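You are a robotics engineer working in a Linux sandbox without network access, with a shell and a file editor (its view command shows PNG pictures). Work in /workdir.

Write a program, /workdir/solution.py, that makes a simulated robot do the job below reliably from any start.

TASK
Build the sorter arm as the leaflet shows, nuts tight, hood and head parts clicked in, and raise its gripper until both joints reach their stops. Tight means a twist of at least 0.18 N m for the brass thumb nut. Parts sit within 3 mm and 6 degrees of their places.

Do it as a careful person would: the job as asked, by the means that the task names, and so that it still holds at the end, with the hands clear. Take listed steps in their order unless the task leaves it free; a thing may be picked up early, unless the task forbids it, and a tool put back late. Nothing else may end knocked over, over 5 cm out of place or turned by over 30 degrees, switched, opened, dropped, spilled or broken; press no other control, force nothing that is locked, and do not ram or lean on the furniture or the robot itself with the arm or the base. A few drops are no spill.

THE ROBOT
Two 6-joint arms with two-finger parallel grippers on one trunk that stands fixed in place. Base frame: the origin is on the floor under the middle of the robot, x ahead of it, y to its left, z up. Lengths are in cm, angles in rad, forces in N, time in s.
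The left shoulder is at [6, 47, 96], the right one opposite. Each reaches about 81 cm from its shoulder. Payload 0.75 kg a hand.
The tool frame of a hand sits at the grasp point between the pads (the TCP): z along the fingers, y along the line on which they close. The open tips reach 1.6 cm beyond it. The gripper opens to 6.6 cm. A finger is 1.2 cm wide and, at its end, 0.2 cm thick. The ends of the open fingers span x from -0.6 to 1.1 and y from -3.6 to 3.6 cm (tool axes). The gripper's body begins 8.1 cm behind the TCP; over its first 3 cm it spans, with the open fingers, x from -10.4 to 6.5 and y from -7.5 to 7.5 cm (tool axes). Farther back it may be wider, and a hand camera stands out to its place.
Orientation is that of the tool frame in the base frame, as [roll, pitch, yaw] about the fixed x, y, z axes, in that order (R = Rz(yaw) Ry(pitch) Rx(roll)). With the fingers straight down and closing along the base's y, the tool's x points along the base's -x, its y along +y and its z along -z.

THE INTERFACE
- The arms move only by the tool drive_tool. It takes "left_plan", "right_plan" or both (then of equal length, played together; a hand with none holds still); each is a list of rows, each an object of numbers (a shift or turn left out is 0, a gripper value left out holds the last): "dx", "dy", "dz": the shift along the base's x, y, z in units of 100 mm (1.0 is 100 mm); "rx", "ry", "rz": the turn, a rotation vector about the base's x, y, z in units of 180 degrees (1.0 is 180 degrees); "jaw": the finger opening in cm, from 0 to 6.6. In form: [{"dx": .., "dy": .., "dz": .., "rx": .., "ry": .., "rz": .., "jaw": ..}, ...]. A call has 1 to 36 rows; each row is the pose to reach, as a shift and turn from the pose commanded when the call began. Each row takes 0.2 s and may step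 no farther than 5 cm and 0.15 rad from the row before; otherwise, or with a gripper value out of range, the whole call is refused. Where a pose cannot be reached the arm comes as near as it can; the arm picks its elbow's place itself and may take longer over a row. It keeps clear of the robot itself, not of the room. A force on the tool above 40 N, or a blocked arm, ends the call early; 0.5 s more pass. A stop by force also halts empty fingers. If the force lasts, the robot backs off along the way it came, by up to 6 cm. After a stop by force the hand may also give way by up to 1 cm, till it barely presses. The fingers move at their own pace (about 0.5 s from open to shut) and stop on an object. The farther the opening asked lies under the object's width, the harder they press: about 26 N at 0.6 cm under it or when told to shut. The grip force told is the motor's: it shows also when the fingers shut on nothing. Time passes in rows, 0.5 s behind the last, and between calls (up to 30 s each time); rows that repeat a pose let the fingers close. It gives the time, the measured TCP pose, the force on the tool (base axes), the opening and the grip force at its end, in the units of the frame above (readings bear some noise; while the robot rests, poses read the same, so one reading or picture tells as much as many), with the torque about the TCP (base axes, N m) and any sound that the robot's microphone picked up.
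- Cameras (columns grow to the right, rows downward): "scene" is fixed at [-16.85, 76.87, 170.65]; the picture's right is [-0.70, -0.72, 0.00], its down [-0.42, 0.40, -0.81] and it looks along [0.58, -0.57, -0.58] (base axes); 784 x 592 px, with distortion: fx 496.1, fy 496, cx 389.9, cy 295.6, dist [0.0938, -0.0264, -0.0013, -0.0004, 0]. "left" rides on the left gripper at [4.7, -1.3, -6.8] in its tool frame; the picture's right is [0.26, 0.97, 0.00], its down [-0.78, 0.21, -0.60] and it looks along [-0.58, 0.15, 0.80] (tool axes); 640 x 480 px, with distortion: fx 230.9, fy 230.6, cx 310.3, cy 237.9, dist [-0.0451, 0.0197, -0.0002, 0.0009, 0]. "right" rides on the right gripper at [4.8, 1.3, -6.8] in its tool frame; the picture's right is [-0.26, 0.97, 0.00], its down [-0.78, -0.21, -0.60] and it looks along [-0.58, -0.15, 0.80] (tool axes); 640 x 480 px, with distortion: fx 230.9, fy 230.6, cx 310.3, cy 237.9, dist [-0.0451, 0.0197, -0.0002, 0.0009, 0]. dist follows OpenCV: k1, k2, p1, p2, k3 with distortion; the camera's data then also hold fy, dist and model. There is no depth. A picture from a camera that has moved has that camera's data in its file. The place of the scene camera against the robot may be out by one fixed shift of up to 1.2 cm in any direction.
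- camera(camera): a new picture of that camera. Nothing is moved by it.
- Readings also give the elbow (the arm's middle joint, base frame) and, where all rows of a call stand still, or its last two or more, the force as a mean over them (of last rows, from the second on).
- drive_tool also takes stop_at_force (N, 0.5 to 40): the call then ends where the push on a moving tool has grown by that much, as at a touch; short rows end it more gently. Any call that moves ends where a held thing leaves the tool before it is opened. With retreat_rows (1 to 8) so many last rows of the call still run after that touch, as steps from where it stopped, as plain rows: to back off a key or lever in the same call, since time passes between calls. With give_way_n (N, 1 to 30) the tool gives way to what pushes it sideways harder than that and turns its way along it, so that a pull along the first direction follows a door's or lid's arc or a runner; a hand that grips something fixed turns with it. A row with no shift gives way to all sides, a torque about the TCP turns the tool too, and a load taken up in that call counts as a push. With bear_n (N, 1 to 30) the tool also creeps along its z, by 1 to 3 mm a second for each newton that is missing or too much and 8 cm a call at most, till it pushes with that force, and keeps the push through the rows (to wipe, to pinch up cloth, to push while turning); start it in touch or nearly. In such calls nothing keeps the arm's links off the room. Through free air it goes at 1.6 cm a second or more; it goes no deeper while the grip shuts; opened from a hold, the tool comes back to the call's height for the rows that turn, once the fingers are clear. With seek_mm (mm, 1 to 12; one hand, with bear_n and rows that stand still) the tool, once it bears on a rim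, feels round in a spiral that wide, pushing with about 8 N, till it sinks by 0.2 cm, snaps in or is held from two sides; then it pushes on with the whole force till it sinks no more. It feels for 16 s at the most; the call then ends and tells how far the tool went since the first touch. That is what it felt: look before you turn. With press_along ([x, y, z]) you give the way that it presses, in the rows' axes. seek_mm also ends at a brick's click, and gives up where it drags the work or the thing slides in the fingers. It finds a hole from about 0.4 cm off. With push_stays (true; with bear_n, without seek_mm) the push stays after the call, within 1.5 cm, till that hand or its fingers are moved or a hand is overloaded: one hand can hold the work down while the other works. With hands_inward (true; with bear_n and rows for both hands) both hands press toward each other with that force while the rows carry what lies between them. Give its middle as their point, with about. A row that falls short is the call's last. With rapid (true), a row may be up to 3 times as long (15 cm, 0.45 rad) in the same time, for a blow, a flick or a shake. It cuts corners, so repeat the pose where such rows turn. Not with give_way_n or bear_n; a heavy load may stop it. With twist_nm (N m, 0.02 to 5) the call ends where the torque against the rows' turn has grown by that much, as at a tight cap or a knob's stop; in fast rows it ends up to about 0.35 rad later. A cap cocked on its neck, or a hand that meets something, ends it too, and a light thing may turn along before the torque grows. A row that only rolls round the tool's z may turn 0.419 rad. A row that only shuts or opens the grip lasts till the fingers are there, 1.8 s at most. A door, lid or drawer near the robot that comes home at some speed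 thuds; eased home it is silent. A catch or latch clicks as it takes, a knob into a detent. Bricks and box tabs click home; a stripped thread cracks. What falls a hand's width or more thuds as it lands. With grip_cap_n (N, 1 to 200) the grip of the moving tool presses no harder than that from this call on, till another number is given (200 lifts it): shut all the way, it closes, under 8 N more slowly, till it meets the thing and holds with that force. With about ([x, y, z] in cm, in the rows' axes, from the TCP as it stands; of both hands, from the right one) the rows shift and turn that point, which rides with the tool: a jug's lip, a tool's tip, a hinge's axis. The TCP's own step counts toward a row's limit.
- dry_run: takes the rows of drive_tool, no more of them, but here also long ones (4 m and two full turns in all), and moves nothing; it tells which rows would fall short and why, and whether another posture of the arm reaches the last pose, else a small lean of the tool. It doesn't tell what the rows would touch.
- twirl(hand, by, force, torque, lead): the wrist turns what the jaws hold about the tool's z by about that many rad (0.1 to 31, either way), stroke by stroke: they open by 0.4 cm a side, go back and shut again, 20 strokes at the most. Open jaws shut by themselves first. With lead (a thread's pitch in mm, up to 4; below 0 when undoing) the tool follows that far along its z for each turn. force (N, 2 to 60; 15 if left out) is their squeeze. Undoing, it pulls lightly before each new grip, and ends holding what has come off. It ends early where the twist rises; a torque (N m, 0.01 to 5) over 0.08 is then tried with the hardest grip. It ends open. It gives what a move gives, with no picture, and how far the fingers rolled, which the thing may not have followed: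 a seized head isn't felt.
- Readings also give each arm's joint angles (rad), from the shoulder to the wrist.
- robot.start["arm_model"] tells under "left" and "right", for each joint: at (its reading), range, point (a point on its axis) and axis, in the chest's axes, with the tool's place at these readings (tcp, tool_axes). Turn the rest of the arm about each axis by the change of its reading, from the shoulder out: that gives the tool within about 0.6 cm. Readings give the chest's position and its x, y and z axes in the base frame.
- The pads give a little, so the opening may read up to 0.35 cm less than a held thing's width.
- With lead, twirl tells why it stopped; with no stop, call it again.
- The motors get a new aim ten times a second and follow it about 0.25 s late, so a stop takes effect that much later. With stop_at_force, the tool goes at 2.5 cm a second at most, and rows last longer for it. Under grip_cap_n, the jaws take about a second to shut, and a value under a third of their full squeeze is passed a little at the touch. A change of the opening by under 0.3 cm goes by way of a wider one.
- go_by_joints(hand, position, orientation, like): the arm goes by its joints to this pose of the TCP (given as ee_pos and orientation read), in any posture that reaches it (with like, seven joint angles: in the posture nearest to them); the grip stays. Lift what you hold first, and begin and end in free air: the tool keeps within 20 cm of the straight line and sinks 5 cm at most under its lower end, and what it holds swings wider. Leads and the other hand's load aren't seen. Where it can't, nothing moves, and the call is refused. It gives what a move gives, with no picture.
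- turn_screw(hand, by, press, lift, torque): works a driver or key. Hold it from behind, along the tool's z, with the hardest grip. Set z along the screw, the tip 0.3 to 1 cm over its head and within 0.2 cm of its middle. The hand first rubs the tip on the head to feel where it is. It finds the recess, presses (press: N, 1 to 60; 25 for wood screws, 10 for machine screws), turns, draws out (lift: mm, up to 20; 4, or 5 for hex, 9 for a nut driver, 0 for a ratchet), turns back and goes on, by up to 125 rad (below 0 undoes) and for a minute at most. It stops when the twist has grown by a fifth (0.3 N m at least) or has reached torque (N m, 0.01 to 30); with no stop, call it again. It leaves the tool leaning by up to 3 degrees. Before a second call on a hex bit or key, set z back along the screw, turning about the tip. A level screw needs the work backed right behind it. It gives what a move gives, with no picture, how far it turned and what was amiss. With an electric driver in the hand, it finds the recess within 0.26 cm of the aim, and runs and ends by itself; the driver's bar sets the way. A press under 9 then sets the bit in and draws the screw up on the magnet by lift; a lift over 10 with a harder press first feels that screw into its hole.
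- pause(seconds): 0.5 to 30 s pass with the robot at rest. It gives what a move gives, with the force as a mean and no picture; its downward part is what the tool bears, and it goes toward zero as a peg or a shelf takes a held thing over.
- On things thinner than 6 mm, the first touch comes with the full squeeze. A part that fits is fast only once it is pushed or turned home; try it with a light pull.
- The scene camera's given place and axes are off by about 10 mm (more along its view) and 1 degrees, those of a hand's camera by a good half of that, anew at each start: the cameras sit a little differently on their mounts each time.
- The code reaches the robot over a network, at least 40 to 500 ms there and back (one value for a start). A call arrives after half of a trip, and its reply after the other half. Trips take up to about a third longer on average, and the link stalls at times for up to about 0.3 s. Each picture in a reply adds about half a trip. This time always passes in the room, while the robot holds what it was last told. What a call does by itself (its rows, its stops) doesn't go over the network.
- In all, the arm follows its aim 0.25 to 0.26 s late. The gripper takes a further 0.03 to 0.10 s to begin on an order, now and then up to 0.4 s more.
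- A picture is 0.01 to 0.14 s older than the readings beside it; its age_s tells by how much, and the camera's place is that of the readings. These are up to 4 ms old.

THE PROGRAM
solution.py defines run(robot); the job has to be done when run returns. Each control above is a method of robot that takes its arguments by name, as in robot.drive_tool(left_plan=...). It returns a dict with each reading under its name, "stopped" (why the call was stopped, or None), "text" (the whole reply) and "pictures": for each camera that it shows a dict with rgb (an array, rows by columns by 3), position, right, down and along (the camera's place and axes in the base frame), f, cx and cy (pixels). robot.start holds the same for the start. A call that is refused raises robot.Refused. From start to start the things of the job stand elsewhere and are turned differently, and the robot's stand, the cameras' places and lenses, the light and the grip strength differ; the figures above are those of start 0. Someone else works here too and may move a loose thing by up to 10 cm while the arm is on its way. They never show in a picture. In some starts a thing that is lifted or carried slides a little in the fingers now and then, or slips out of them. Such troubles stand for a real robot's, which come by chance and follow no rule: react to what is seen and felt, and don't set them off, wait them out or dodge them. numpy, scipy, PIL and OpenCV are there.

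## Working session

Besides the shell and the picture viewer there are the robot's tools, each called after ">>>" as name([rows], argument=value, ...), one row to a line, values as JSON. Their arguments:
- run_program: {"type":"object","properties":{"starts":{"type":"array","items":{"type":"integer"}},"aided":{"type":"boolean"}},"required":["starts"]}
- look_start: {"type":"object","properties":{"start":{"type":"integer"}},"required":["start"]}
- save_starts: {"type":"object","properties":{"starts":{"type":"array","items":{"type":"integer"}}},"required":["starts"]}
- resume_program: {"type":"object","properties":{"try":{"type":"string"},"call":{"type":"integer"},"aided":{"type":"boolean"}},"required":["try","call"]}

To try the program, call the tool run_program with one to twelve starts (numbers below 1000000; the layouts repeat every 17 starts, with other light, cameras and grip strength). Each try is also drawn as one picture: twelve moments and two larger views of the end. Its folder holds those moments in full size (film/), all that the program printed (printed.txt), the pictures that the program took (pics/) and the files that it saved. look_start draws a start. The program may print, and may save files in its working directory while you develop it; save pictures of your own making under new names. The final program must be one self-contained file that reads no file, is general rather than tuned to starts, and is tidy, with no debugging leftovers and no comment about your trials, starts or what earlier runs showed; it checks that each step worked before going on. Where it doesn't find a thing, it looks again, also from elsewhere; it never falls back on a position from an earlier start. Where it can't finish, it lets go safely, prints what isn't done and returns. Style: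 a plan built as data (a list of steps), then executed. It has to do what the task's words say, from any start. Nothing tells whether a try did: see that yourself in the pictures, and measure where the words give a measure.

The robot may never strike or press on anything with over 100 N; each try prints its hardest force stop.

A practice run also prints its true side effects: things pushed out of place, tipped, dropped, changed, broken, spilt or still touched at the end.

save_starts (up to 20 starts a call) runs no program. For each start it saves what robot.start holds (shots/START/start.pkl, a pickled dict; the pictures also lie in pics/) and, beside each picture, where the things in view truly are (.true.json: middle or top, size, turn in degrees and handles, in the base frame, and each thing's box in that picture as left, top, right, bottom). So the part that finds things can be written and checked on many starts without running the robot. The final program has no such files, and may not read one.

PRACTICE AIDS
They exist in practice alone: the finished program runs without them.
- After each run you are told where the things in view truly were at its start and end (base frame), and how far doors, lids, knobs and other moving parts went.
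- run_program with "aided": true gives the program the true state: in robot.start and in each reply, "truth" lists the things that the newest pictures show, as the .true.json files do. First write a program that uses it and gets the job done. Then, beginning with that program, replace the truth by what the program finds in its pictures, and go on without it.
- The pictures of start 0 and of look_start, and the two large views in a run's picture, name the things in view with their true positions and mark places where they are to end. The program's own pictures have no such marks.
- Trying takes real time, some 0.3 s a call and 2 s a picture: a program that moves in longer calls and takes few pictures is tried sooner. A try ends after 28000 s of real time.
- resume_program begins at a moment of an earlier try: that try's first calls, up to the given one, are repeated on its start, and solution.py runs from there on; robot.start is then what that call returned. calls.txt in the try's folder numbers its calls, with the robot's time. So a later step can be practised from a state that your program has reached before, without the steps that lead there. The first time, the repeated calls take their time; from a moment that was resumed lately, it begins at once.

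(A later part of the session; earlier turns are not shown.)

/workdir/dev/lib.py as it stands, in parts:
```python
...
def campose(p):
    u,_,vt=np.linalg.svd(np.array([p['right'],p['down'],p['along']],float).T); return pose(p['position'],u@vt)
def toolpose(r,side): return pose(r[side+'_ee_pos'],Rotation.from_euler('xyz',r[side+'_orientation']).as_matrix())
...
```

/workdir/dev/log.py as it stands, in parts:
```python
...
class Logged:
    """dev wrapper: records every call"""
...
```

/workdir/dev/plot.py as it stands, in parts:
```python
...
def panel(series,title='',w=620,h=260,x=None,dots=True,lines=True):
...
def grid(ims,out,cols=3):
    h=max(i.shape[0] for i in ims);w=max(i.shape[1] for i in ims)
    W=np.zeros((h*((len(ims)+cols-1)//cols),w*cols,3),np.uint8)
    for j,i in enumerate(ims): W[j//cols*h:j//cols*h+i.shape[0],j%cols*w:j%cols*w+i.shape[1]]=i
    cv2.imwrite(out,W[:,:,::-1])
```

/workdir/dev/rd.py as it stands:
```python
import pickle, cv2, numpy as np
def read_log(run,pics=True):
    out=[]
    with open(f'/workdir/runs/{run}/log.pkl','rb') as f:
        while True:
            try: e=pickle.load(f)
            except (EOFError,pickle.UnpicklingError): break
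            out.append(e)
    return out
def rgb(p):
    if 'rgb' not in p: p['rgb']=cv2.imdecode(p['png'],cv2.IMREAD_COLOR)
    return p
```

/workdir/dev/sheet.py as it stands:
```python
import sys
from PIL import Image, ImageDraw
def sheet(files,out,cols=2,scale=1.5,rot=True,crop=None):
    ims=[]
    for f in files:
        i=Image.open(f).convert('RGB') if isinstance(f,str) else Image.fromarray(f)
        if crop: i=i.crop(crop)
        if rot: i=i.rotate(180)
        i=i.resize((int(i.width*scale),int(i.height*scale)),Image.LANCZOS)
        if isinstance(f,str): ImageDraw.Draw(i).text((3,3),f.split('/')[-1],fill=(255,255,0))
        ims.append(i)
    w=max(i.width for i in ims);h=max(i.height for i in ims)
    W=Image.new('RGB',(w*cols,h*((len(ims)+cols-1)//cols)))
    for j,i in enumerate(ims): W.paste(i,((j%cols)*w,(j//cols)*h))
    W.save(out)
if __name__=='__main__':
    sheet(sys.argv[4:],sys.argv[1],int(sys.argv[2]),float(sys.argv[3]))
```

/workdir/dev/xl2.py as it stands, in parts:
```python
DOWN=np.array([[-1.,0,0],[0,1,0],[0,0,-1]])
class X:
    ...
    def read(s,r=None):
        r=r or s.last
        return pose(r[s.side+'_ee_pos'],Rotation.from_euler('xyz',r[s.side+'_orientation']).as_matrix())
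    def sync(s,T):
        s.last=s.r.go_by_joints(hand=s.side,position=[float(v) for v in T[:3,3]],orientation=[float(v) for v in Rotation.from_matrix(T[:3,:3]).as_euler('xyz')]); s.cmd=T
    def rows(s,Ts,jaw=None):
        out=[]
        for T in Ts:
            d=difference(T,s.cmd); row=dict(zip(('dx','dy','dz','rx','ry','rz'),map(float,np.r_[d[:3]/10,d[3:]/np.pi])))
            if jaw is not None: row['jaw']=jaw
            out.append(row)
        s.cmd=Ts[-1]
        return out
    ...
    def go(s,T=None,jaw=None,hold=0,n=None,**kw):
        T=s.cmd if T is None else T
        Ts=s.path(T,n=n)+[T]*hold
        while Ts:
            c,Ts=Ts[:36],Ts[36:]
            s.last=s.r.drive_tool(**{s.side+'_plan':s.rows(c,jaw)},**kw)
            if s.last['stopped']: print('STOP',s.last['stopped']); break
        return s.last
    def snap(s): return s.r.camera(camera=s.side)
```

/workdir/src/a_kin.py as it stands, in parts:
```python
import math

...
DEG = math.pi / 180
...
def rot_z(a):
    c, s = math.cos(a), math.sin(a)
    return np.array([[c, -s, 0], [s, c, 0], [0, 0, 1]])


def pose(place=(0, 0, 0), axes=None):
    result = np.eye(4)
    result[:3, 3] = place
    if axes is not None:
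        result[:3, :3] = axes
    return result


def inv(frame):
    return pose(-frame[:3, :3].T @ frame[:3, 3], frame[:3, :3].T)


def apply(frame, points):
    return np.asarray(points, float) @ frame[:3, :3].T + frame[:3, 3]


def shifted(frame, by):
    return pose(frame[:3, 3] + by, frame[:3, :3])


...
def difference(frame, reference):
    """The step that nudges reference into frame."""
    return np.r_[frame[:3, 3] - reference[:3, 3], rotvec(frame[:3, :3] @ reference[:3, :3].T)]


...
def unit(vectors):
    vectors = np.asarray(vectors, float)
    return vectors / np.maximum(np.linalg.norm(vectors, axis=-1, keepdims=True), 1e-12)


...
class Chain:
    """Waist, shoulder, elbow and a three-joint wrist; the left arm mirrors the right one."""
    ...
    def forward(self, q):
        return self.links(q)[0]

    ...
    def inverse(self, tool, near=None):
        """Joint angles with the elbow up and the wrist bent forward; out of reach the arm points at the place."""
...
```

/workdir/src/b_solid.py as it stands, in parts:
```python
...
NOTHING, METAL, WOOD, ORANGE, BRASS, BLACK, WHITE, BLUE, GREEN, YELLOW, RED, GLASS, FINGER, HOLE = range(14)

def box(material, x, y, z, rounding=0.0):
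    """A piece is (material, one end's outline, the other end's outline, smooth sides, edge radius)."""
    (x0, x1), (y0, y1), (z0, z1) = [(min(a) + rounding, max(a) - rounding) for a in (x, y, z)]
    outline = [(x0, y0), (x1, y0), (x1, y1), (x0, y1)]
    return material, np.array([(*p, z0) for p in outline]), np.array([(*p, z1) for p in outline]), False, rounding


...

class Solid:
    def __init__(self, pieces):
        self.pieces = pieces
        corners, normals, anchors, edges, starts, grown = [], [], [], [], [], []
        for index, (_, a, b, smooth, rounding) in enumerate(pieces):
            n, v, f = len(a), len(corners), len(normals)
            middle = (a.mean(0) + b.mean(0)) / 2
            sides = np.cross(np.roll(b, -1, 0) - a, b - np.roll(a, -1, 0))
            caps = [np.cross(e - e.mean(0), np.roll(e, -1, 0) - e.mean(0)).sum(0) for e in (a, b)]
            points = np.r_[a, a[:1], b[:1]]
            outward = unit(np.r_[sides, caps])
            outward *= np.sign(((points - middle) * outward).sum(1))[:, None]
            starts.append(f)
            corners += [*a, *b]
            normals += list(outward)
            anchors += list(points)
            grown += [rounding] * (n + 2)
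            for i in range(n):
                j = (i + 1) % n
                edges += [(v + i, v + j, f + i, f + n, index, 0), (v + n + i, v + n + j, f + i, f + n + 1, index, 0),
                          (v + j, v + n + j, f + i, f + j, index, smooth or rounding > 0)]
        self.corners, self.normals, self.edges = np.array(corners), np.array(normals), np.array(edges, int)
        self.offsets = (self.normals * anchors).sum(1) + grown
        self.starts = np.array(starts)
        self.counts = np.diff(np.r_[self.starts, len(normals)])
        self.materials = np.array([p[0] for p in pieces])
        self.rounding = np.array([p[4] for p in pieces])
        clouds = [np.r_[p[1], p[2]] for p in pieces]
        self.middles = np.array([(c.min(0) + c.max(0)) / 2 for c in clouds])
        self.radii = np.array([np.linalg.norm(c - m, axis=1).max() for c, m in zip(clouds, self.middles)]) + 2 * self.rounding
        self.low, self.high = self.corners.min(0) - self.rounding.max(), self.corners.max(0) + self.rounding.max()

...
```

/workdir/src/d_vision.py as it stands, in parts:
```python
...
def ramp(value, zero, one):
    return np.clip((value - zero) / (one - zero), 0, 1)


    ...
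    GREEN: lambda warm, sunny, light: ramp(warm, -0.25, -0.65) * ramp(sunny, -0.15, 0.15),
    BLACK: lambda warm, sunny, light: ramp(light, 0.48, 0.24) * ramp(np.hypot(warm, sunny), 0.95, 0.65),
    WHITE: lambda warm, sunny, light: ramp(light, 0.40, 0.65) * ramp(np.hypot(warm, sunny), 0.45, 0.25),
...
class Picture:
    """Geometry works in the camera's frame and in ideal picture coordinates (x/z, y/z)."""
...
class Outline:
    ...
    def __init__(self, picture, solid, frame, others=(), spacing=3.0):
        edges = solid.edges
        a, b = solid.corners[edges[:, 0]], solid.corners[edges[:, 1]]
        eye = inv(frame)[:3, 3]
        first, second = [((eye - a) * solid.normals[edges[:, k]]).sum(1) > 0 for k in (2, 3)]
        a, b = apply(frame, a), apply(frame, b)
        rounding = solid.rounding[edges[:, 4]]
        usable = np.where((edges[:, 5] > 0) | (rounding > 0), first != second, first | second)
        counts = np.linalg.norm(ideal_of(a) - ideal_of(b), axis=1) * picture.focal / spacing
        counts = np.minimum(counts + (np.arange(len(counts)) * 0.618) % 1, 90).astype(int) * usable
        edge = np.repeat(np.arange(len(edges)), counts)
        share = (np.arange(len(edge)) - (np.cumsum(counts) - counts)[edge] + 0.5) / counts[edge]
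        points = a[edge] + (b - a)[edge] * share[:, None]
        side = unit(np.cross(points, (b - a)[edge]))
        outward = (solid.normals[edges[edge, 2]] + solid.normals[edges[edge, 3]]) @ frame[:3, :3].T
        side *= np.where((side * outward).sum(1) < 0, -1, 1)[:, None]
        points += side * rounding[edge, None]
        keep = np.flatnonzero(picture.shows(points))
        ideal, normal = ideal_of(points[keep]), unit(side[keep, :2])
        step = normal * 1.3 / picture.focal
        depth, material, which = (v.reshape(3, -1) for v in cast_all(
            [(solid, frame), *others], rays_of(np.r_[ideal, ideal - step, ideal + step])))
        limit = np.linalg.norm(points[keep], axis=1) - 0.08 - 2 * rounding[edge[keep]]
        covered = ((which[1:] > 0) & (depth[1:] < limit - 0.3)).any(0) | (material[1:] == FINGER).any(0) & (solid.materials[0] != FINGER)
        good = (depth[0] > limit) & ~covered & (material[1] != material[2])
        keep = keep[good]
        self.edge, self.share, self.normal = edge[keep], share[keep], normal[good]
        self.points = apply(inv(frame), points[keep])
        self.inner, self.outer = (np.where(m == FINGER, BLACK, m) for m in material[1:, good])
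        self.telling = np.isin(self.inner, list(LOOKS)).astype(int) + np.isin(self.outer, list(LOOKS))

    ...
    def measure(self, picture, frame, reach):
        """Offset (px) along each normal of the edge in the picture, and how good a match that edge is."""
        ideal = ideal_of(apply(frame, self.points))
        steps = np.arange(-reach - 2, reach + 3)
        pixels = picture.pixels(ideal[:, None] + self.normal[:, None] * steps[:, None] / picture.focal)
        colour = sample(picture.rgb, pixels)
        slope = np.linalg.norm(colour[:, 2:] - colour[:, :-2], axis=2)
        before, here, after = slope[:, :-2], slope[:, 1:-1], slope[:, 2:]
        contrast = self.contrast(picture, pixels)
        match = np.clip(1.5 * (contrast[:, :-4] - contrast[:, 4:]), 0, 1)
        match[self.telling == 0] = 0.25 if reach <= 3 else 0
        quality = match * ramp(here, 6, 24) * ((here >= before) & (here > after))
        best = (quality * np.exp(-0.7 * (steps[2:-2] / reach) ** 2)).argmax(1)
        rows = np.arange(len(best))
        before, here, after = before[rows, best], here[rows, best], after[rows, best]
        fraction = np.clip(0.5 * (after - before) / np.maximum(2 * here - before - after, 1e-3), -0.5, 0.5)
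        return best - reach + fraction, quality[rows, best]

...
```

View /workdir/v/a.png

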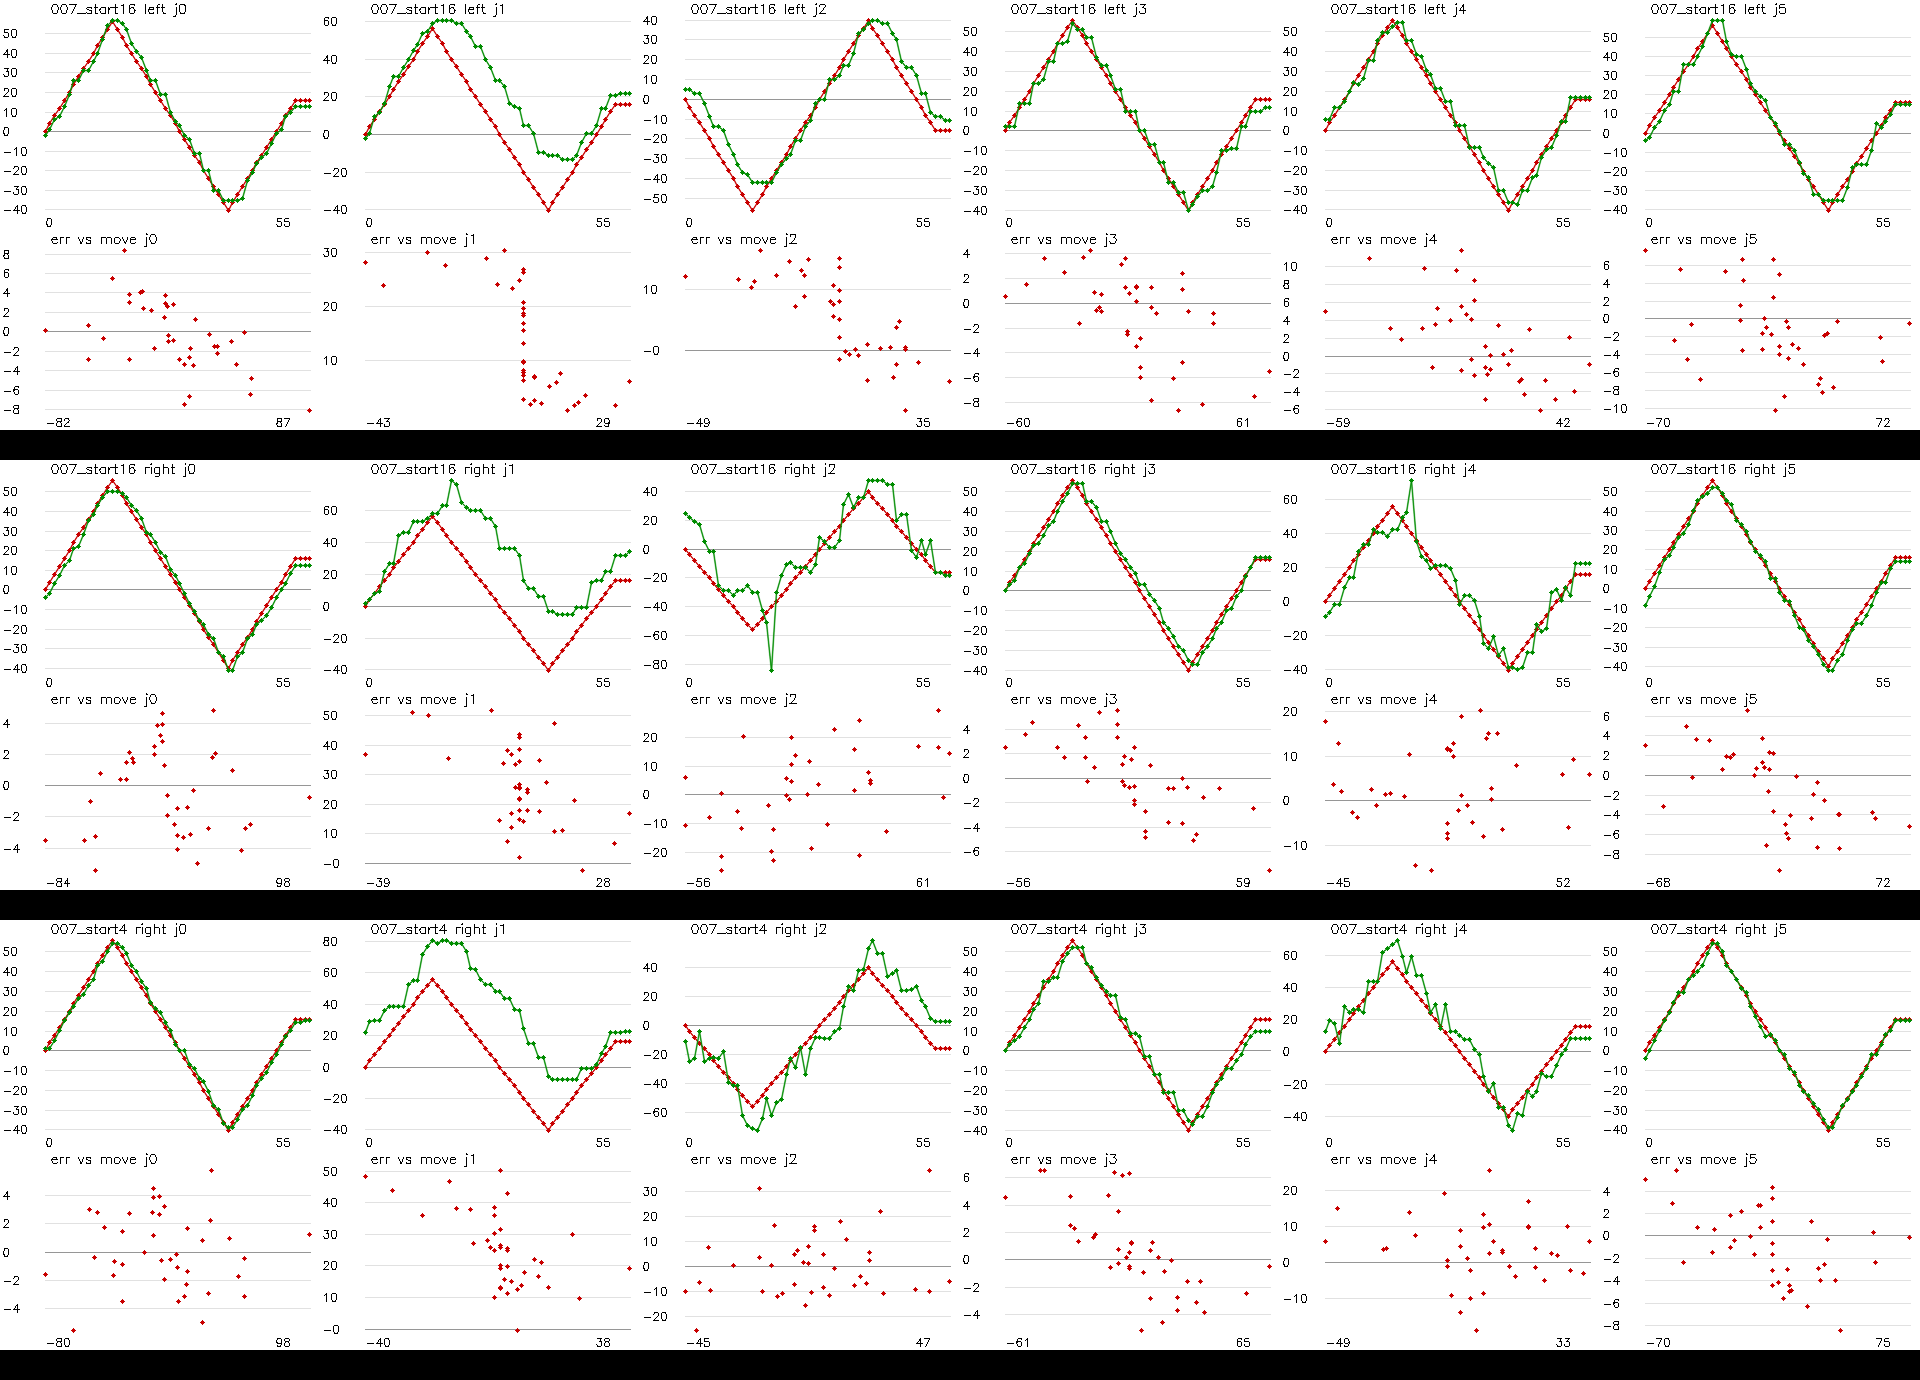

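```bash
cd /workdir
python - <<'E'
import re
s=open('/workdir/src/b_solid.py').read()
a=s.index('def box('); b=s.index('class Solid')
s=s[:a]+'''def rectangle(x, y, z):
    return np.array([(x[0], y[0], z), (x[1], y[0], z), (x[1], y[1], z), (x[0], y[1], z)], float)


def box(material, x, y, z):
    """A piece is (material, one end's outline, the other end's outline, whether its sides are round).
    A single number for x or y is half the width about zero."""
    x, y = [(-a, a) if np.isscalar(a) else a for a in (x, y)]
    return material, rectangle(x, y, z[0]), rectangle(x, y, z[1]), False


def bevelled(material, x, y, height, bevel):
    def level(inset, z):
        a, b, c = x - inset, y - inset, bevel - 0.5 * inset
        return np.array([(a, b - c, z), (a - c, b, z), (c - a, b, z), (-a, b - c, z),
                         (-a, c - b, z), (c - a, -b, z), (a - c, -b, z), (a, c - b, z)])
    levels = level(bevel, 0), level(0, bevel), level(0, height - bevel), level(bevel, height)
    return [(material, low, high, False) for low, high in zip(levels, levels[1:])]


def slab(material, outline, axis, span):
    """A convex outline in the two other axes, drawn out along one axis."""
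    return material, *[np.insert(np.array(outline, float), axis, level, axis=1) for level in span], False


def rod(material, start, end, radius, sides=16):
    start, end = np.array(start, float), np.array(end, float)
    along = unit(end - start)
    first = unit(np.cross(along, (0, 1, 0) if abs(along[1]) < 0.9 else (1, 0, 0)))
    angles = np.arange(sides)[:, None] * 2 * math.pi / sides
    ring = (np.cos(angles) * first + np.sin(angles) * np.cross(along, first)) / math.cos(math.pi / sides) ** 0.67
    return material, start + radius * ring, end + radius * ring, True


def peg(material, x, y, z, radius, sides=16):
    return rod(material, (x, y, z[0]), (x, y, z[1]), radius, sides)


def moved(frame, pieces):
    return [(material, apply(frame, a), apply(frame, b), smooth) for material, a, b, smooth in pieces]


'''+s[b:]
s=s.replace('corners, normals, anchors, edges, starts, grown = [], [], [], [], [], []','corners, normals, anchors, edges, starts = [], [], [], [], []')
s=s.replace('(_, a, b, smooth, rounding)','(_, a, b, smooth)').replace('            grown += [rounding] * (n + 2)\n','').replace('smooth or rounding > 0','smooth').replace(' + grown','')
s=s.replace('        self.rounding = np.array([p[4] for p in pieces])\n','').replace(' + 2 * self.rounding','').replace(' - self.rounding.max()','').replace(' + self.rounding.max()','')
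open('/workdir/src/b_solid.py','w').write(s)
s=open('/workdir/src/d_vision.py').read()
s=s.replace("        rounding = solid.rounding[edges[:, 4]]\n","").replace("(edges[:, 5] > 0) | (rounding > 0)","edges[:, 5] > 0").replace("        points += side * rounding[edge, None]\n","").replace(" - 0.08 - 2 * rounding[edge[keep]]"," - 0.08")
s=s.replace("ramp(light, 0.48, 0.24) * ramp(np.hypot(warm, sunny), 0.95, 0.65)","ramp(np.log(light + 0.03), -0.45, -2.2) * ramp(np.hypot(warm, sunny), 1.05, 0.7)")
s=s.replace("quality = match * ramp(here, 6, 24) *","quality = match * ramp(here / (colour[:, 2:-2].max(2) + 60), 0.03, 0.11) *")
open('/workdir/src/d_vision.py','w').write(s)
E
cat > src/c_models.py <<'E'


# ---------------------------------------------------------------- the hand, the kit's base and its parts

def finger_pieces():
    def wedge(outline, thickness):
        inner = np.array([(x, 0.1 * (TIP - z), z) for x, z in outline])
        return FINGER, inner, inner + [(0, thickness(z), 0) for _, z in outline], False
    return [wedge([(-0.5, TIP), (0.48, TIP), (1.55, -3.9), (1.55, -5.1), (-2.88, -5.1)], lambda z: 0.18 + 0.25 * (TIP - z)),
            wedge([(1.3, -3.65), (2.25, -4.65), (2.35, -5.1), (2.1, -5.6), (1.55, -5.8), (-2.3, -5.8), (-2.75, -5.55),
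                   (-2.88, -5.1)], lambda z: 0.8 - 0.2 * z),
            box(FINGER, (-2.2, 1.55), (0.77, 2.65), (-8.1, -5.8))]


@functools.lru_cache(maxsize=64)
def fingers(gap):
    one = moved(pose((0, gap / 2, 0)), finger_pieces())
    return Solid(one + moved(pose(axes=np.diag([1, -1, 1])), one))


TIP, WIDE_OPEN = 1.6, 6.6
HAND_BODY = Solid([box(FINGER, (-3.5, 2.2), 7.6, (-11.5, -8.1)), box(FINGER, (3, 6.6), 2.8, (-11, -6.6)),
                   slab(FINGER, [(-3.5, -9), (-10.4, -9.5), (-13, -13), (-11, -15.5), (-3.5, -14)], 1, (-3, 3)),
                   peg(FINGER, 0, 0, (-24, -11), 4.2, 8)])


def wall(axis, inner, outward, span, z, thickness=0.27):
    """A pocket's wall with its lead-in."""
    outer = inner + outward * thickness
    return slab(ORANGE, [(inner, z[0]), (outer, z[0]), (outer, z[1] - 0.08), (inner + outward * 0.255, z[1]), (inner, z[1] - 0.24)],
                axis, span)


def pocket(x, y, half_x, half_y, z):
    return [piece for s in (1, -1) for piece in (wall(1, x + s * half_x, s, (y - half_y - 0.27, y + half_y + 0.27), z),
                                                 wall(0, y + s * half_y, s, (x - half_x - 0.27, x + half_x + 0.27), z))]


# The base's frame: origin on the desk under the middle of its board, x toward the head, z up.
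BOARD_TOP, DECK_TOP, POST_TOP, HEAD_TOP = 1.5, 6.7, 9.25, 9.2
TURRET_X, ARM_Y, POST_X, POST_Y, PAD_X, FRONT_Y = -8.75, 1.0, 5.25, 5.82, 2.29, -6.0
SHOULDER_PIVOT, ELBOW_PIVOT = np.array([TURRET_X, ARM_Y, 10.8]), np.array([1.3, ARM_Y, 19.2])


def base_pieces():
    x, y = TURRET_X, ARM_Y
    pieces = [box(WOOD, 18.25, 9, (0, BOARD_TOP)), box(WOOD, (12, 13.9), (y - 1, y + 1), (BOARD_TOP, HEAD_TOP - 0.4)),
              box(METAL, (x - 4.4, x + 4.4), (y - 4.66, y + 4.66), (DECK_TOP - 0.4, DECK_TOP)),
              peg(PLAIN, x, y, (BOARD_TOP, DECK_TOP - 0.4), 4.0),
              box(ORANGE, (PAD_X - 3.31, PAD_X + 3.31), (FRONT_Y - 2.11, FRONT_Y + 2.11), (BOARD_TOP, 1.9)),
              *pocket(-15.35, 0, 1.09, 2.1, (BOARD_TOP, 3.4)), *pocket(11.76, FRONT_Y, 3.53, 1.77, (BOARD_TOP, 2.31))]
    for s in (1, -1):
        pieces += [box(METAL, (x - 6.02, x + 6.02), (y + s * 4.66, y + s * 7.82), (DECK_TOP - 0.4, DECK_TOP)),
                   wall(0, y + s * 7.49, s, (x - 2.57, x + 2.57), (DECK_TOP, 7.43), 0.32),
                   slab(PLAIN, [(x - 2.7, DECK_TOP), (x + 2.7, DECK_TOP), (x + 2, 11.5), (x + 1, 12.6), (x, 12.85), (x - 1, 12.6),
                                (x - 2, 11.5)], 1, (y + s * 1.9, y + s * 2.25)),
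                   peg(BRASS, PAD_X + s * 2.5, FRONT_Y + s * 1.2, (1.9, 2.4), 0.34, 10),
                   peg(BRASS, PAD_X + s * 2.5, FRONT_Y + s * 1.2, (2.4, 2.87), 0.17, 10)]
        for u, top in ((-1, 10.5), (1, 10.1)):
            pieces += [wall(1, x + u * 2.57, u, (y + s * near, y + s * far), (DECK_TOP, 7.92), 0.49)
                       for near, far in ((4.24, 7.52), (3.02, 3.71))]
            pieces += [peg(METAL, x + u * POST_X, y + s * POST_Y, (DECK_TOP, POST_TOP), 0.6),
                       peg(METAL, x + u * POST_X, y + s * POST_Y, (POST_TOP, top), 0.29, 10)]
    return pieces


def upper_arm_pieces():
    outline = [(TURRET_X - 1.6, 10.6), (TURRET_X + 1, 9.5), (2.5, 18.1), (2.9, 19.5), (1.9, 20.7), (0.3, 20.4), (TURRET_X - 1.1, 12)]
    return [slab(PLAIN, outline, 1, (ARM_Y + s * 1.4, ARM_Y + s * 1.85)) for s in (1, -1)]


def forearm_pieces():
    pieces = [rod(PLAIN, (0.5, ARM_Y, 20.4), (8.2, ARM_Y, 9.8), 1.2),
              box(METAL, (6.9, 18.05), (ARM_Y - 1.9, ARM_Y + 1.9), (HEAD_TOP - 0.4, HEAD_TOP))]
    pieces += [box(PLAIN, (7.2, 8.9), (ARM_Y + s * 1.2, ARM_Y + s * 1.5), (HEAD_TOP, 11.1)) for s in (1, -1)]
    for x, half_x, half_y in ((10.6, 0.78, 1.53), (13.21, 0.73, 1.34), (16.23, 1.33, 1.63)):
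        pieces += pocket(x, ARM_Y, half_x, half_y, (HEAD_TOP, 9.88))
    return pieces


BASE = Solid(base_pieces() + upper_arm_pieces() + forearm_pieces())


# A part's frame: origin under the middle of its body, z up, x and y as the base's when it is in place.
def banded_servo(x, y, band, levels, ears, label):
    return [box(material, x, y, z) for material, z in zip((BLACK, band, BLACK), zip(levels, levels[1:]))] + [
        box(BLACK, *ears), box(METAL, x + 0.01, *label)]


def claw_pieces():
    outlines = ([(1.3, 0.63), (1.3, 1.35), (3.6, 2.09), (3.6, 1.41)], [(5.75, 0.42), (5.75, 0.77), (3.6, 2.09), (3.6, 1.41)])
    return [box(BLACK, 1.27, 1.54, (0, 2.1))] + [
        slab(METAL, np.array(outline) * (1, s), 2, (1.0, 1.7)) for outline in outlines for s in (1, -1)]


SHAPES = {
    'battery': bevelled(BLUE, 3.5, 1.68, 2.0, 0.14) + [box(WHITE, 2.63, 1.23, (1.9, 2.01))],
    'turret servo': banded_servo(0.99, 2.0, RED, (0, 0.9, 2.56, 3.65), (0.84, 2.7, (2.78, 3.03)), (1.44, (1.0, 2.3))) + [
        peg(WHITE, 0, 1.0, (4.1, 4.6), 1.15), peg(WHITE, 0, 1.0, (4.6, 6.0), 0.72)],
    'large servo': [box(BLACK, 2.49, 2.19, (0, 2.5)), box(BLACK, 3.3, (1.13, 1.41), (0.22, 2.28)),
                    box(WHITE, 1.8, (-0.91, 0.6), (2.4, 2.51)), rod(METAL, (1.27, 2.6, 1.25), (1.27, 2.98, 1.25), 1.0)],
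    'strap': [box(ORANGE, 6.2, 0.89, (0, 0.6))] + [peg(HOLE, s * POST_X, 0, (0.5, 0.605), 0.37, 10) for s in (1, -1)],
    'thumb nut': [peg(BRASS, 0, 0, (0.25, 1.4), 1.3, 24), peg(HOLE, 0, 0, (1.3, 1.405), 0.35, 10)],
    'servo board': [box(GREEN, 3.0, 1.79, (0, 0.16)), box(METAL, 0.9, 0.79, (0.16, 1.6)),
                    box(BLUE, (-2.81, -1.91), (0.02, 1.61), (0.16, 1.03)), box(BLACK, (1.41, 2.78), (-1.6, -0.96), (0.16, 0.9))] + [
        peg(HOLE, s * 2.5, s * 1.19, (0.06, 0.165), 0.23, 8) for s in (1, -1)],
    'hood': [box(GLASS, 3.6, 2.4, (0, 3.0))],
    'wrist servo': banded_servo(0.75, 1.48, BLUE, (0, 0.66, 1.97, 2.65), (0.61, 1.8, (2.02, 2.22)), (1.07, (0.75, 1.76))) + [
        peg(WHITE, 0, 0.74, (2.95, 3.2), 0.65)],
    'wrist camera': [box(YELLOW, 0.68, 1.28, (0, 4.38)), rod(BLACK, (0.68, 0, 3.4), (1.22, 0, 3.4), 0.66)],
    'claw': claw_pieces(),
}
E
sed -i 's/^import math$/import functools\nimport math/' src/a_kin.py
sed -i 's/^NOTHING, METAL, WOOD, ORANGE.*/NOTHING, PLAIN, METAL, WOOD, ORANGE, BRASS, BLACK, WHITE, BLUE, GREEN, YELLOW, RED, GLASS, FINGER, HOLE = range(15)/' src/b_solid.py
cat > dev/e6.py <<'E'
def run(robot):
    robot=Logged(robot)
    L=X(robot,'left');R=X(robot,'right')
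    b=[t for t in robot.start['truth'] if t['name']=='sorter arm base'][0]
    B=pose([*b['centre'][:2],75],rot_z(b['yaw']*DEG))
    L.sync(pose([32,30,106],DOWN)); R.sync(pose([30,-30,106],DOWN))
    T=pose(apply(B,[-10,-3,17]),DOWN)
    L.go(shifted(T,[0,0,8])); L.go(T)
    q0=L.ch.inverse(T)
    for j,st in ((0,.005),(1,.008),(2,.008),(3,.008),(4,.008),(5,.008)):
        robot.tag=f'j{j}'
        for k in (-5,0,1,2,1,0,-1,-2,-3,-4,-3,-2,-1,0):
            q=q0.copy(); q[j]+=k*st; L.go(L.ch.forward(q)); L.snap()
    robot.tag='desc'
    for rep in range(5):
        L.go(shifted(T,[0,0,5])); L.go(shifted(T,[0,0,1]),n=4); L.snap(); L.go(shifted(T,[0,0,0]),n=(1,3,6,12,20)[rep]); L.snap()
    robot.tag='still'
    L.snap(); L.snap()
E
cat src/a_kin.py dev/log.py dev/xl2.py dev/e6.py > solution.py; cd dev; python -c "
from lib import *
print(len(BASE.pieces), [len(Solid(v).edges) for v in SHAPES.values()], fingers(6.6).low)"
```

```text
57 [84, 156, 84, 72, 102, 96, 12, 108, 60, 60] [-2.88 -6.   -8.1 ]
```

>>> run_program(starts=[16,4], aided=true)

```text
start 16: the program ran to its end; ended at 131 s after 199 calls; force stops 0; side effects: none; picture: runs/008_start16/film.png
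truly, at the start (base frame, cm): sorter arm base middle [36.5, 6.1, 81.4], turned -90.0 degrees; large servo middle [39.4, 32.8, 76.6], turned -12.0 degrees; servo strap middle [39.1, 44.5, 76.5], turned -90.0 degrees; large servo middle [30.9, 35.5, 76.6], turned 90.0 degrees; servo strap middle [44.1, 44.5, 76.5], turned -90.0 degrees; turret servo middle [31.6, -18.6, 78.4], turned -113.0 degrees; servo board middle [43.8, -18.6, 76.9], turned 0.0 degrees; battery pack middle [29.9, -28.5, 76.4], turned -90.0 degrees; brass thumb nut middle [30.0, 56.2, 75.7], turned 150.0 degrees; brass thumb nut middle [23.5, 44.2, 75.7], turned 134.0 degrees; board hood middle [38.4, -31.7, 76.9], turned 52.0 degrees; wrist servo middle [24.8, -15.9, 76.6], turned -25.0 degrees; wrist camera middle [39.5, -50.4, 77.2], turned 111.0 degrees; claw gripper middle [29.7, -42.4, 76.5], turned -108.0 degrees; upper arm middle [37.5, 10.2, 89.7], turned to -0.0 degrees (shut 0.0, open 30.0); forearm middle [37.5, -1.8, 87.8], turned to -0.0 degrees (shut 0.0, open 25.0)
truly, at the end (base frame, cm): sorter arm base middle [36.5, 6.1, 81.4], turned -90.0 degrees; large servo middle [39.4, 32.8, 76.6], turned -12.0 degrees; servo strap middle [39.1, 44.5, 76.5], turned -90.0 degrees; large servo middle [30.9, 35.5, 76.6], turned 90.0 degrees; servo strap middle [44.1, 44.5, 76.5], turned -90.0 degrees; turret servo middle [31.6, -18.6, 78.4], turned -113.0 degrees; servo board middle [43.8, -18.6, 76.9], turned 0.0 degrees; battery pack middle [29.9, -28.5, 76.4], turned -90.0 degrees; brass thumb nut middle [30.0, 56.2, 75.7], turned 150.0 degrees; board hood middle [38.4, -31.7, 76.9], turned 52.0 degrees; wrist servo middle [24.8, -15.9, 76.6], turned -25.0 degrees; wrist camera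 middle [39.5, -50.4, 77.2], turned 111.0 degrees; claw gripper middle [29.7, -42.4, 76.5], turned -108.0 degrees; upper arm middle [37.5, 10.2, 89.7], turned to -0.0 degrees (shut 0.0, open 30.0); forearm middle [37.5, -1.8, 87.8], turned to -0.0 degrees (shut 0.0, open 25.0); vented controller lid middle [55.9, 27.8, 78.4], turned -61.0 degrees
truly, parts that move: upper arm turns from 0 (shut) to 30 (open) degrees: -0 at the start, -0 to -0 on the way, -0 at the end; forearm turns from 0 (shut) to 25 (open) degrees: -0 at the start, -0 to -0 on the way, -0 at the end

start 4: the program ran to its end; ended at 134 s after 199 calls; force stops 0; side effects: none; picture: runs/008_start4/film.png
truly, at the start (base frame, cm): sorter arm base middle [41.5, 6.0, 81.4], turned -90.0 degrees; large servo middle [35.8, 49.3, 76.6], turned -90.0 degrees; servo strap middle [43.2, 47.1, 76.5], turned -90.0 degrees; large servo middle [34.2, 38.1, 76.6], turned 87.0 degrees; servo strap middle [48.2, 47.2, 76.5], turned -90.0 degrees; turret servo middle [33.3, -20.4, 78.4], turned -176.0 degrees; servo board middle [45.4, -17.6, 76.9], turned 141.0 degrees; battery pack middle [39.7, -29.7, 76.4], turned -90.0 degrees; brass thumb nut middle [45.3, 36.3, 76.1], turned -117.0 degrees; brass thumb nut middle [48.6, 31.3, 76.2], turned 84.0 degrees; board hood middle [39.6, -49.1, 76.5], turned -48.0 degrees; wrist servo middle [45.6, -37.8, 77.0], turned -130.0 degrees; claw gripper middle [45.6, -30.2, 76.5], turned -96.0 degrees; forearm middle [42.5, -1.8, 87.8], turned to -0.0 degrees (shut 0.0, open 25.0); upper arm middle [42.5, 10.2, 89.7], turned to -0.0 degrees (shut 0.0, open 30.0); cream head tray middle [41.5, -29.5, 75.6], turned -90.0 degrees
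truly, at the end (base frame, cm): sorter arm base middle [41.5, 6.0, 81.4], turned -90.0 degrees; large servo middle [35.8, 49.3, 76.6], turned -90.0 degrees; servo strap middle [43.2, 47.1, 76.5], turned -90.0 degrees; large servo middle [34.2, 38.1, 76.6], turned 87.0 degrees; servo strap middle [48.2, 47.2, 76.5], turned -90.0 degrees; turret servo middle [33.3, -20.4, 78.4], turned -176.0 degrees; servo board middle [45.4, -17.6, 76.9], turned 141.0 degrees; battery pack middle [39.7, -29.7, 76.4], turned -90.0 degrees; brass thumb nut middle [45.3, 36.3, 76.1], turned -117.0 degrees; brass thumb nut middle [48.6, 31.3, 76.2], turned 84.0 degrees; board hood middle [39.6, -49.1, 76.5], turned -48.0 degrees; wrist servo middle [45.6, -37.8, 77.0], turned -130.0 degrees; wrist camera middle [47.0, -46.0, 77.2], turned 105.0 degrees; claw gripper middle [45.6, -30.2, 76.5], turned -96.0 degrees; upper arm middle [42.5, 10.2, 89.7], turned to -0.0 degrees (shut 0.0, open 30.0); forearm middle [42.5, -1.8, 87.8], turned to -0.0 degrees (shut 0.0, open 25.0)
truly, parts that move: forearm turns from 0 (shut) to 25 (open) degrees: -0 at the start, -0 to -0 on the way, -0 at the end; upper arm turns from 0 (shut) to 30 (open) degrees: -0 at the start, -0 to -0 on the way, -0 at the end
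```

```bash
cd /workdir/dev && cat >> lib.py <<'E'
def joints(r,side): return np.array(r[side+'_joint angles'])[[0,1,3,4,5,6]]
def chain(side): return Chain([6,47 if side=='left' else -47,96],-1 if side=='left' else 1)
def truebase(r):
    b=[t for t in r['truth'] if t['name']=='sorter arm base'][0]
    return pose([*b['centre'][:2],75],rot_z(b['yaw']*DEG))
def shots_of(L):
    """yields (entry, side, picture data, last readings)"""
    last=None
    for e in L:
        if 'left_finger_gap' in e['r']: last=e['r']
        if e['name']=='camera':
            s=e['kw']['camera']; yield e,s,withrgb(e['r']['pictures'][s]),last
E
cat > an5.py <<'E'
from lib import *
ims=[]
for run in ('008_start16','008_start4'):
    L=read_log(run); B=truebase(L[0]['r']); ch=chain('left'); rows=[]; E=None
    for e,s,p,last in shots_of(L):
        pic=Picture(p,(0.11,0.16)); C=campose(p); T=toolpose(last,s); M=inv(T)@C
        if E is None:
            f=Fit(pic,fingers(6.6),inv(M),inv(M),[.6,.6,.6,.01,.01,.01],search=30,reaches=(8,5,3,2)); Mt=inv(f.frame); print('mount',difference(Mt,M),f.score)
            f=max([Fit(pic,BASE,inv(C)@pose(T[:3,3],rot_z(a))@pose(-T[:3,3])@B,pose(),[2,2,2,.1,.1,.1],[(fingers(6.6),inv(Mt))],search=30,reaches=(10,8,6,4,3,2)) for a in (-.07,0,.07)],key=lambda f:f.score)
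        else: f=Fit(pic,BASE,inv(T@E@Mt)@B,pose(),[2,2,2,.1,.1,.1],[(fingers(6.6),inv(Mt))],reaches=(8,6,4,3,2,2))
        Tt=B@inv(f.frame)@inv(Mt); E=inv(T)@Tt; q=ch.inverse(T)
        rows.append((e['tag'],q,ch.inverse(Tt),T,Tt,f.score))
    print(np.array([r[5] for r in rows]).round(2)[::8])
    for j in range(6):
        R=[r for r in rows if r[0]==f'j{j}']; Q=np.array([r[1] for r in R]); Qt=np.array([r[2] for r in R]); d=(Qt-Q)*1000
        if j==0: dq0=np.mean([r[2]-r[1] for r in rows],0); print('offsets',dq0/DEG)
        # error of the true pose against the offset model
        D=np.array([difference(r[4],ch.forward(r[1]+dq0)) for r in R])
        ims.append(panel([d[:,j]-d[:,j].mean()],f'{run} j{j} true-read vs read',w=320,h=230,x=(Q[:,j]-Q[:,j].mean())*1000))
    D=np.array([difference(r[4],ch.forward(r[1]+dq0)) for r in rows])
    ims.append(np.hstack([panel(list(D[:,:3].T*10),'mm xyz',w=320*3,h=230)])[:,:320]);
    big=np.hstack([panel(list(D[:,:3].T*10),'mm xyz',w=960,h=230),panel(list(D[:,3:].T*1000),'mrad xyz',w=960,h=230)]); ims.pop(); ims+=[big[:,k*320:k*320+320] for k in range(6)]
    R=[r for r in rows if r[0] in('desc','still')]
    for r in R: print(r[3][:3,3],r[4][:3,3],(r[4][:3,3]-r[3][:3,3]).round(3))
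grid(ims,'../v/a.png',6)
E
python an5.py
```

```text
mount [ 0.18  0.29 -0.12 -0.   -0.    0.  ] 0.3588742408408342
[0.84 0.82 0.84 0.8  0.84 0.78 0.82 0.79 0.82 0.82 0.82 0.78]
offsets [ 1.1  -1.05  1.17 -0.13 -1.63 -3.18]
[33.37 16.22 92.9 ] [32.82 15.73 93.09] [-0.55 -0.49  0.19]
[33.41 16.2  91.88] [32.8  15.74 92.02] [-0.61 -0.46  0.14]
[33.41 16.23 92.89] [32.83 15.74 93.03] [-0.58 -0.49  0.14]
[33.37 16.23 91.81] [32.82 15.74 92.  ] [-0.55 -0.49  0.19]
[33.43 16.19 92.82] [32.88 15.67 93.03] [-0.55 -0.52  0.21]
[33.4  16.21 91.78] [32.84 15.72 91.98] [-0.56 -0.49  0.2 ]
[33.53 16.1  92.76] [33.01 15.6  92.96] [-0.52 -0.5   0.2 ]
[33.43 16.23 91.84] [32.85 15.74 92.04] [-0.58 -0.49  0.2 ]
[33.39 16.29 92.81] [32.83 15.77 92.99] [-0.56 -0.52  0.18]
[33.39 16.24 91.75] [32.83 15.77 91.94] [-0.56 -0.47  0.19]
[33.39 16.24 91.75] [32.82 15.77 91.93] [-0.57 -0.47  0.18]
[33.39 16.24 91.75] [32.81 15.78 91.92] [-0.57 -0.46  0.17]
mount [-1.03  0.05 -0.08  0.    0.    0.01] 0.5291827540838419
[0.72 0.73 0.8  0.76 0.79 0.78 0.78 0.77 0.79 0.78 0.81 0.77]
offsets [-0.52 -0.54  1.58  2.34 -1.32  2.35]
[38.44 16.11 92.83] [37.93 16.04 92.47] [-0.51 -0.07 -0.36]
[38.43 16.08 91.83] [37.95 16.03 91.49] [-0.48 -0.05 -0.34]
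[38.44 16.11 92.77] [37.93 16.05 92.44] [-0.51 -0.06 -0.33]
[38.41 16.12 91.84] [37.91 16.08 91.49] [-0.5  -0.04 -0.35]
[38.44 16.08 92.78] [37.93 16.05 92.45] [-0.51 -0.03 -0.33]
[38.4  16.12 91.82] [37.93 16.07 91.51] [-0.47 -0.06 -0.32]
[38.31 16.19 92.76] [37.83 16.13 92.41] [-0.47 -0.06 -0.35]
[38.4  16.12 91.83] [37.93 16.06 91.5 ] [-0.47 -0.06 -0.33]
[38.39 16.12 92.86] [37.91 16.07 92.49] [-0.48 -0.05 -0.36]
[38.39 16.12 91.75] [37.91 16.08 91.39] [-0.48 -0.04 -0.36]
[38.39 16.12 91.75] [37.91 16.08 91.38] [-0.48 -0.04 -0.37]
[38.39 16.12 91.75] [37.9  16.08 91.37] [-0.48 -0.04 -0.38]
```

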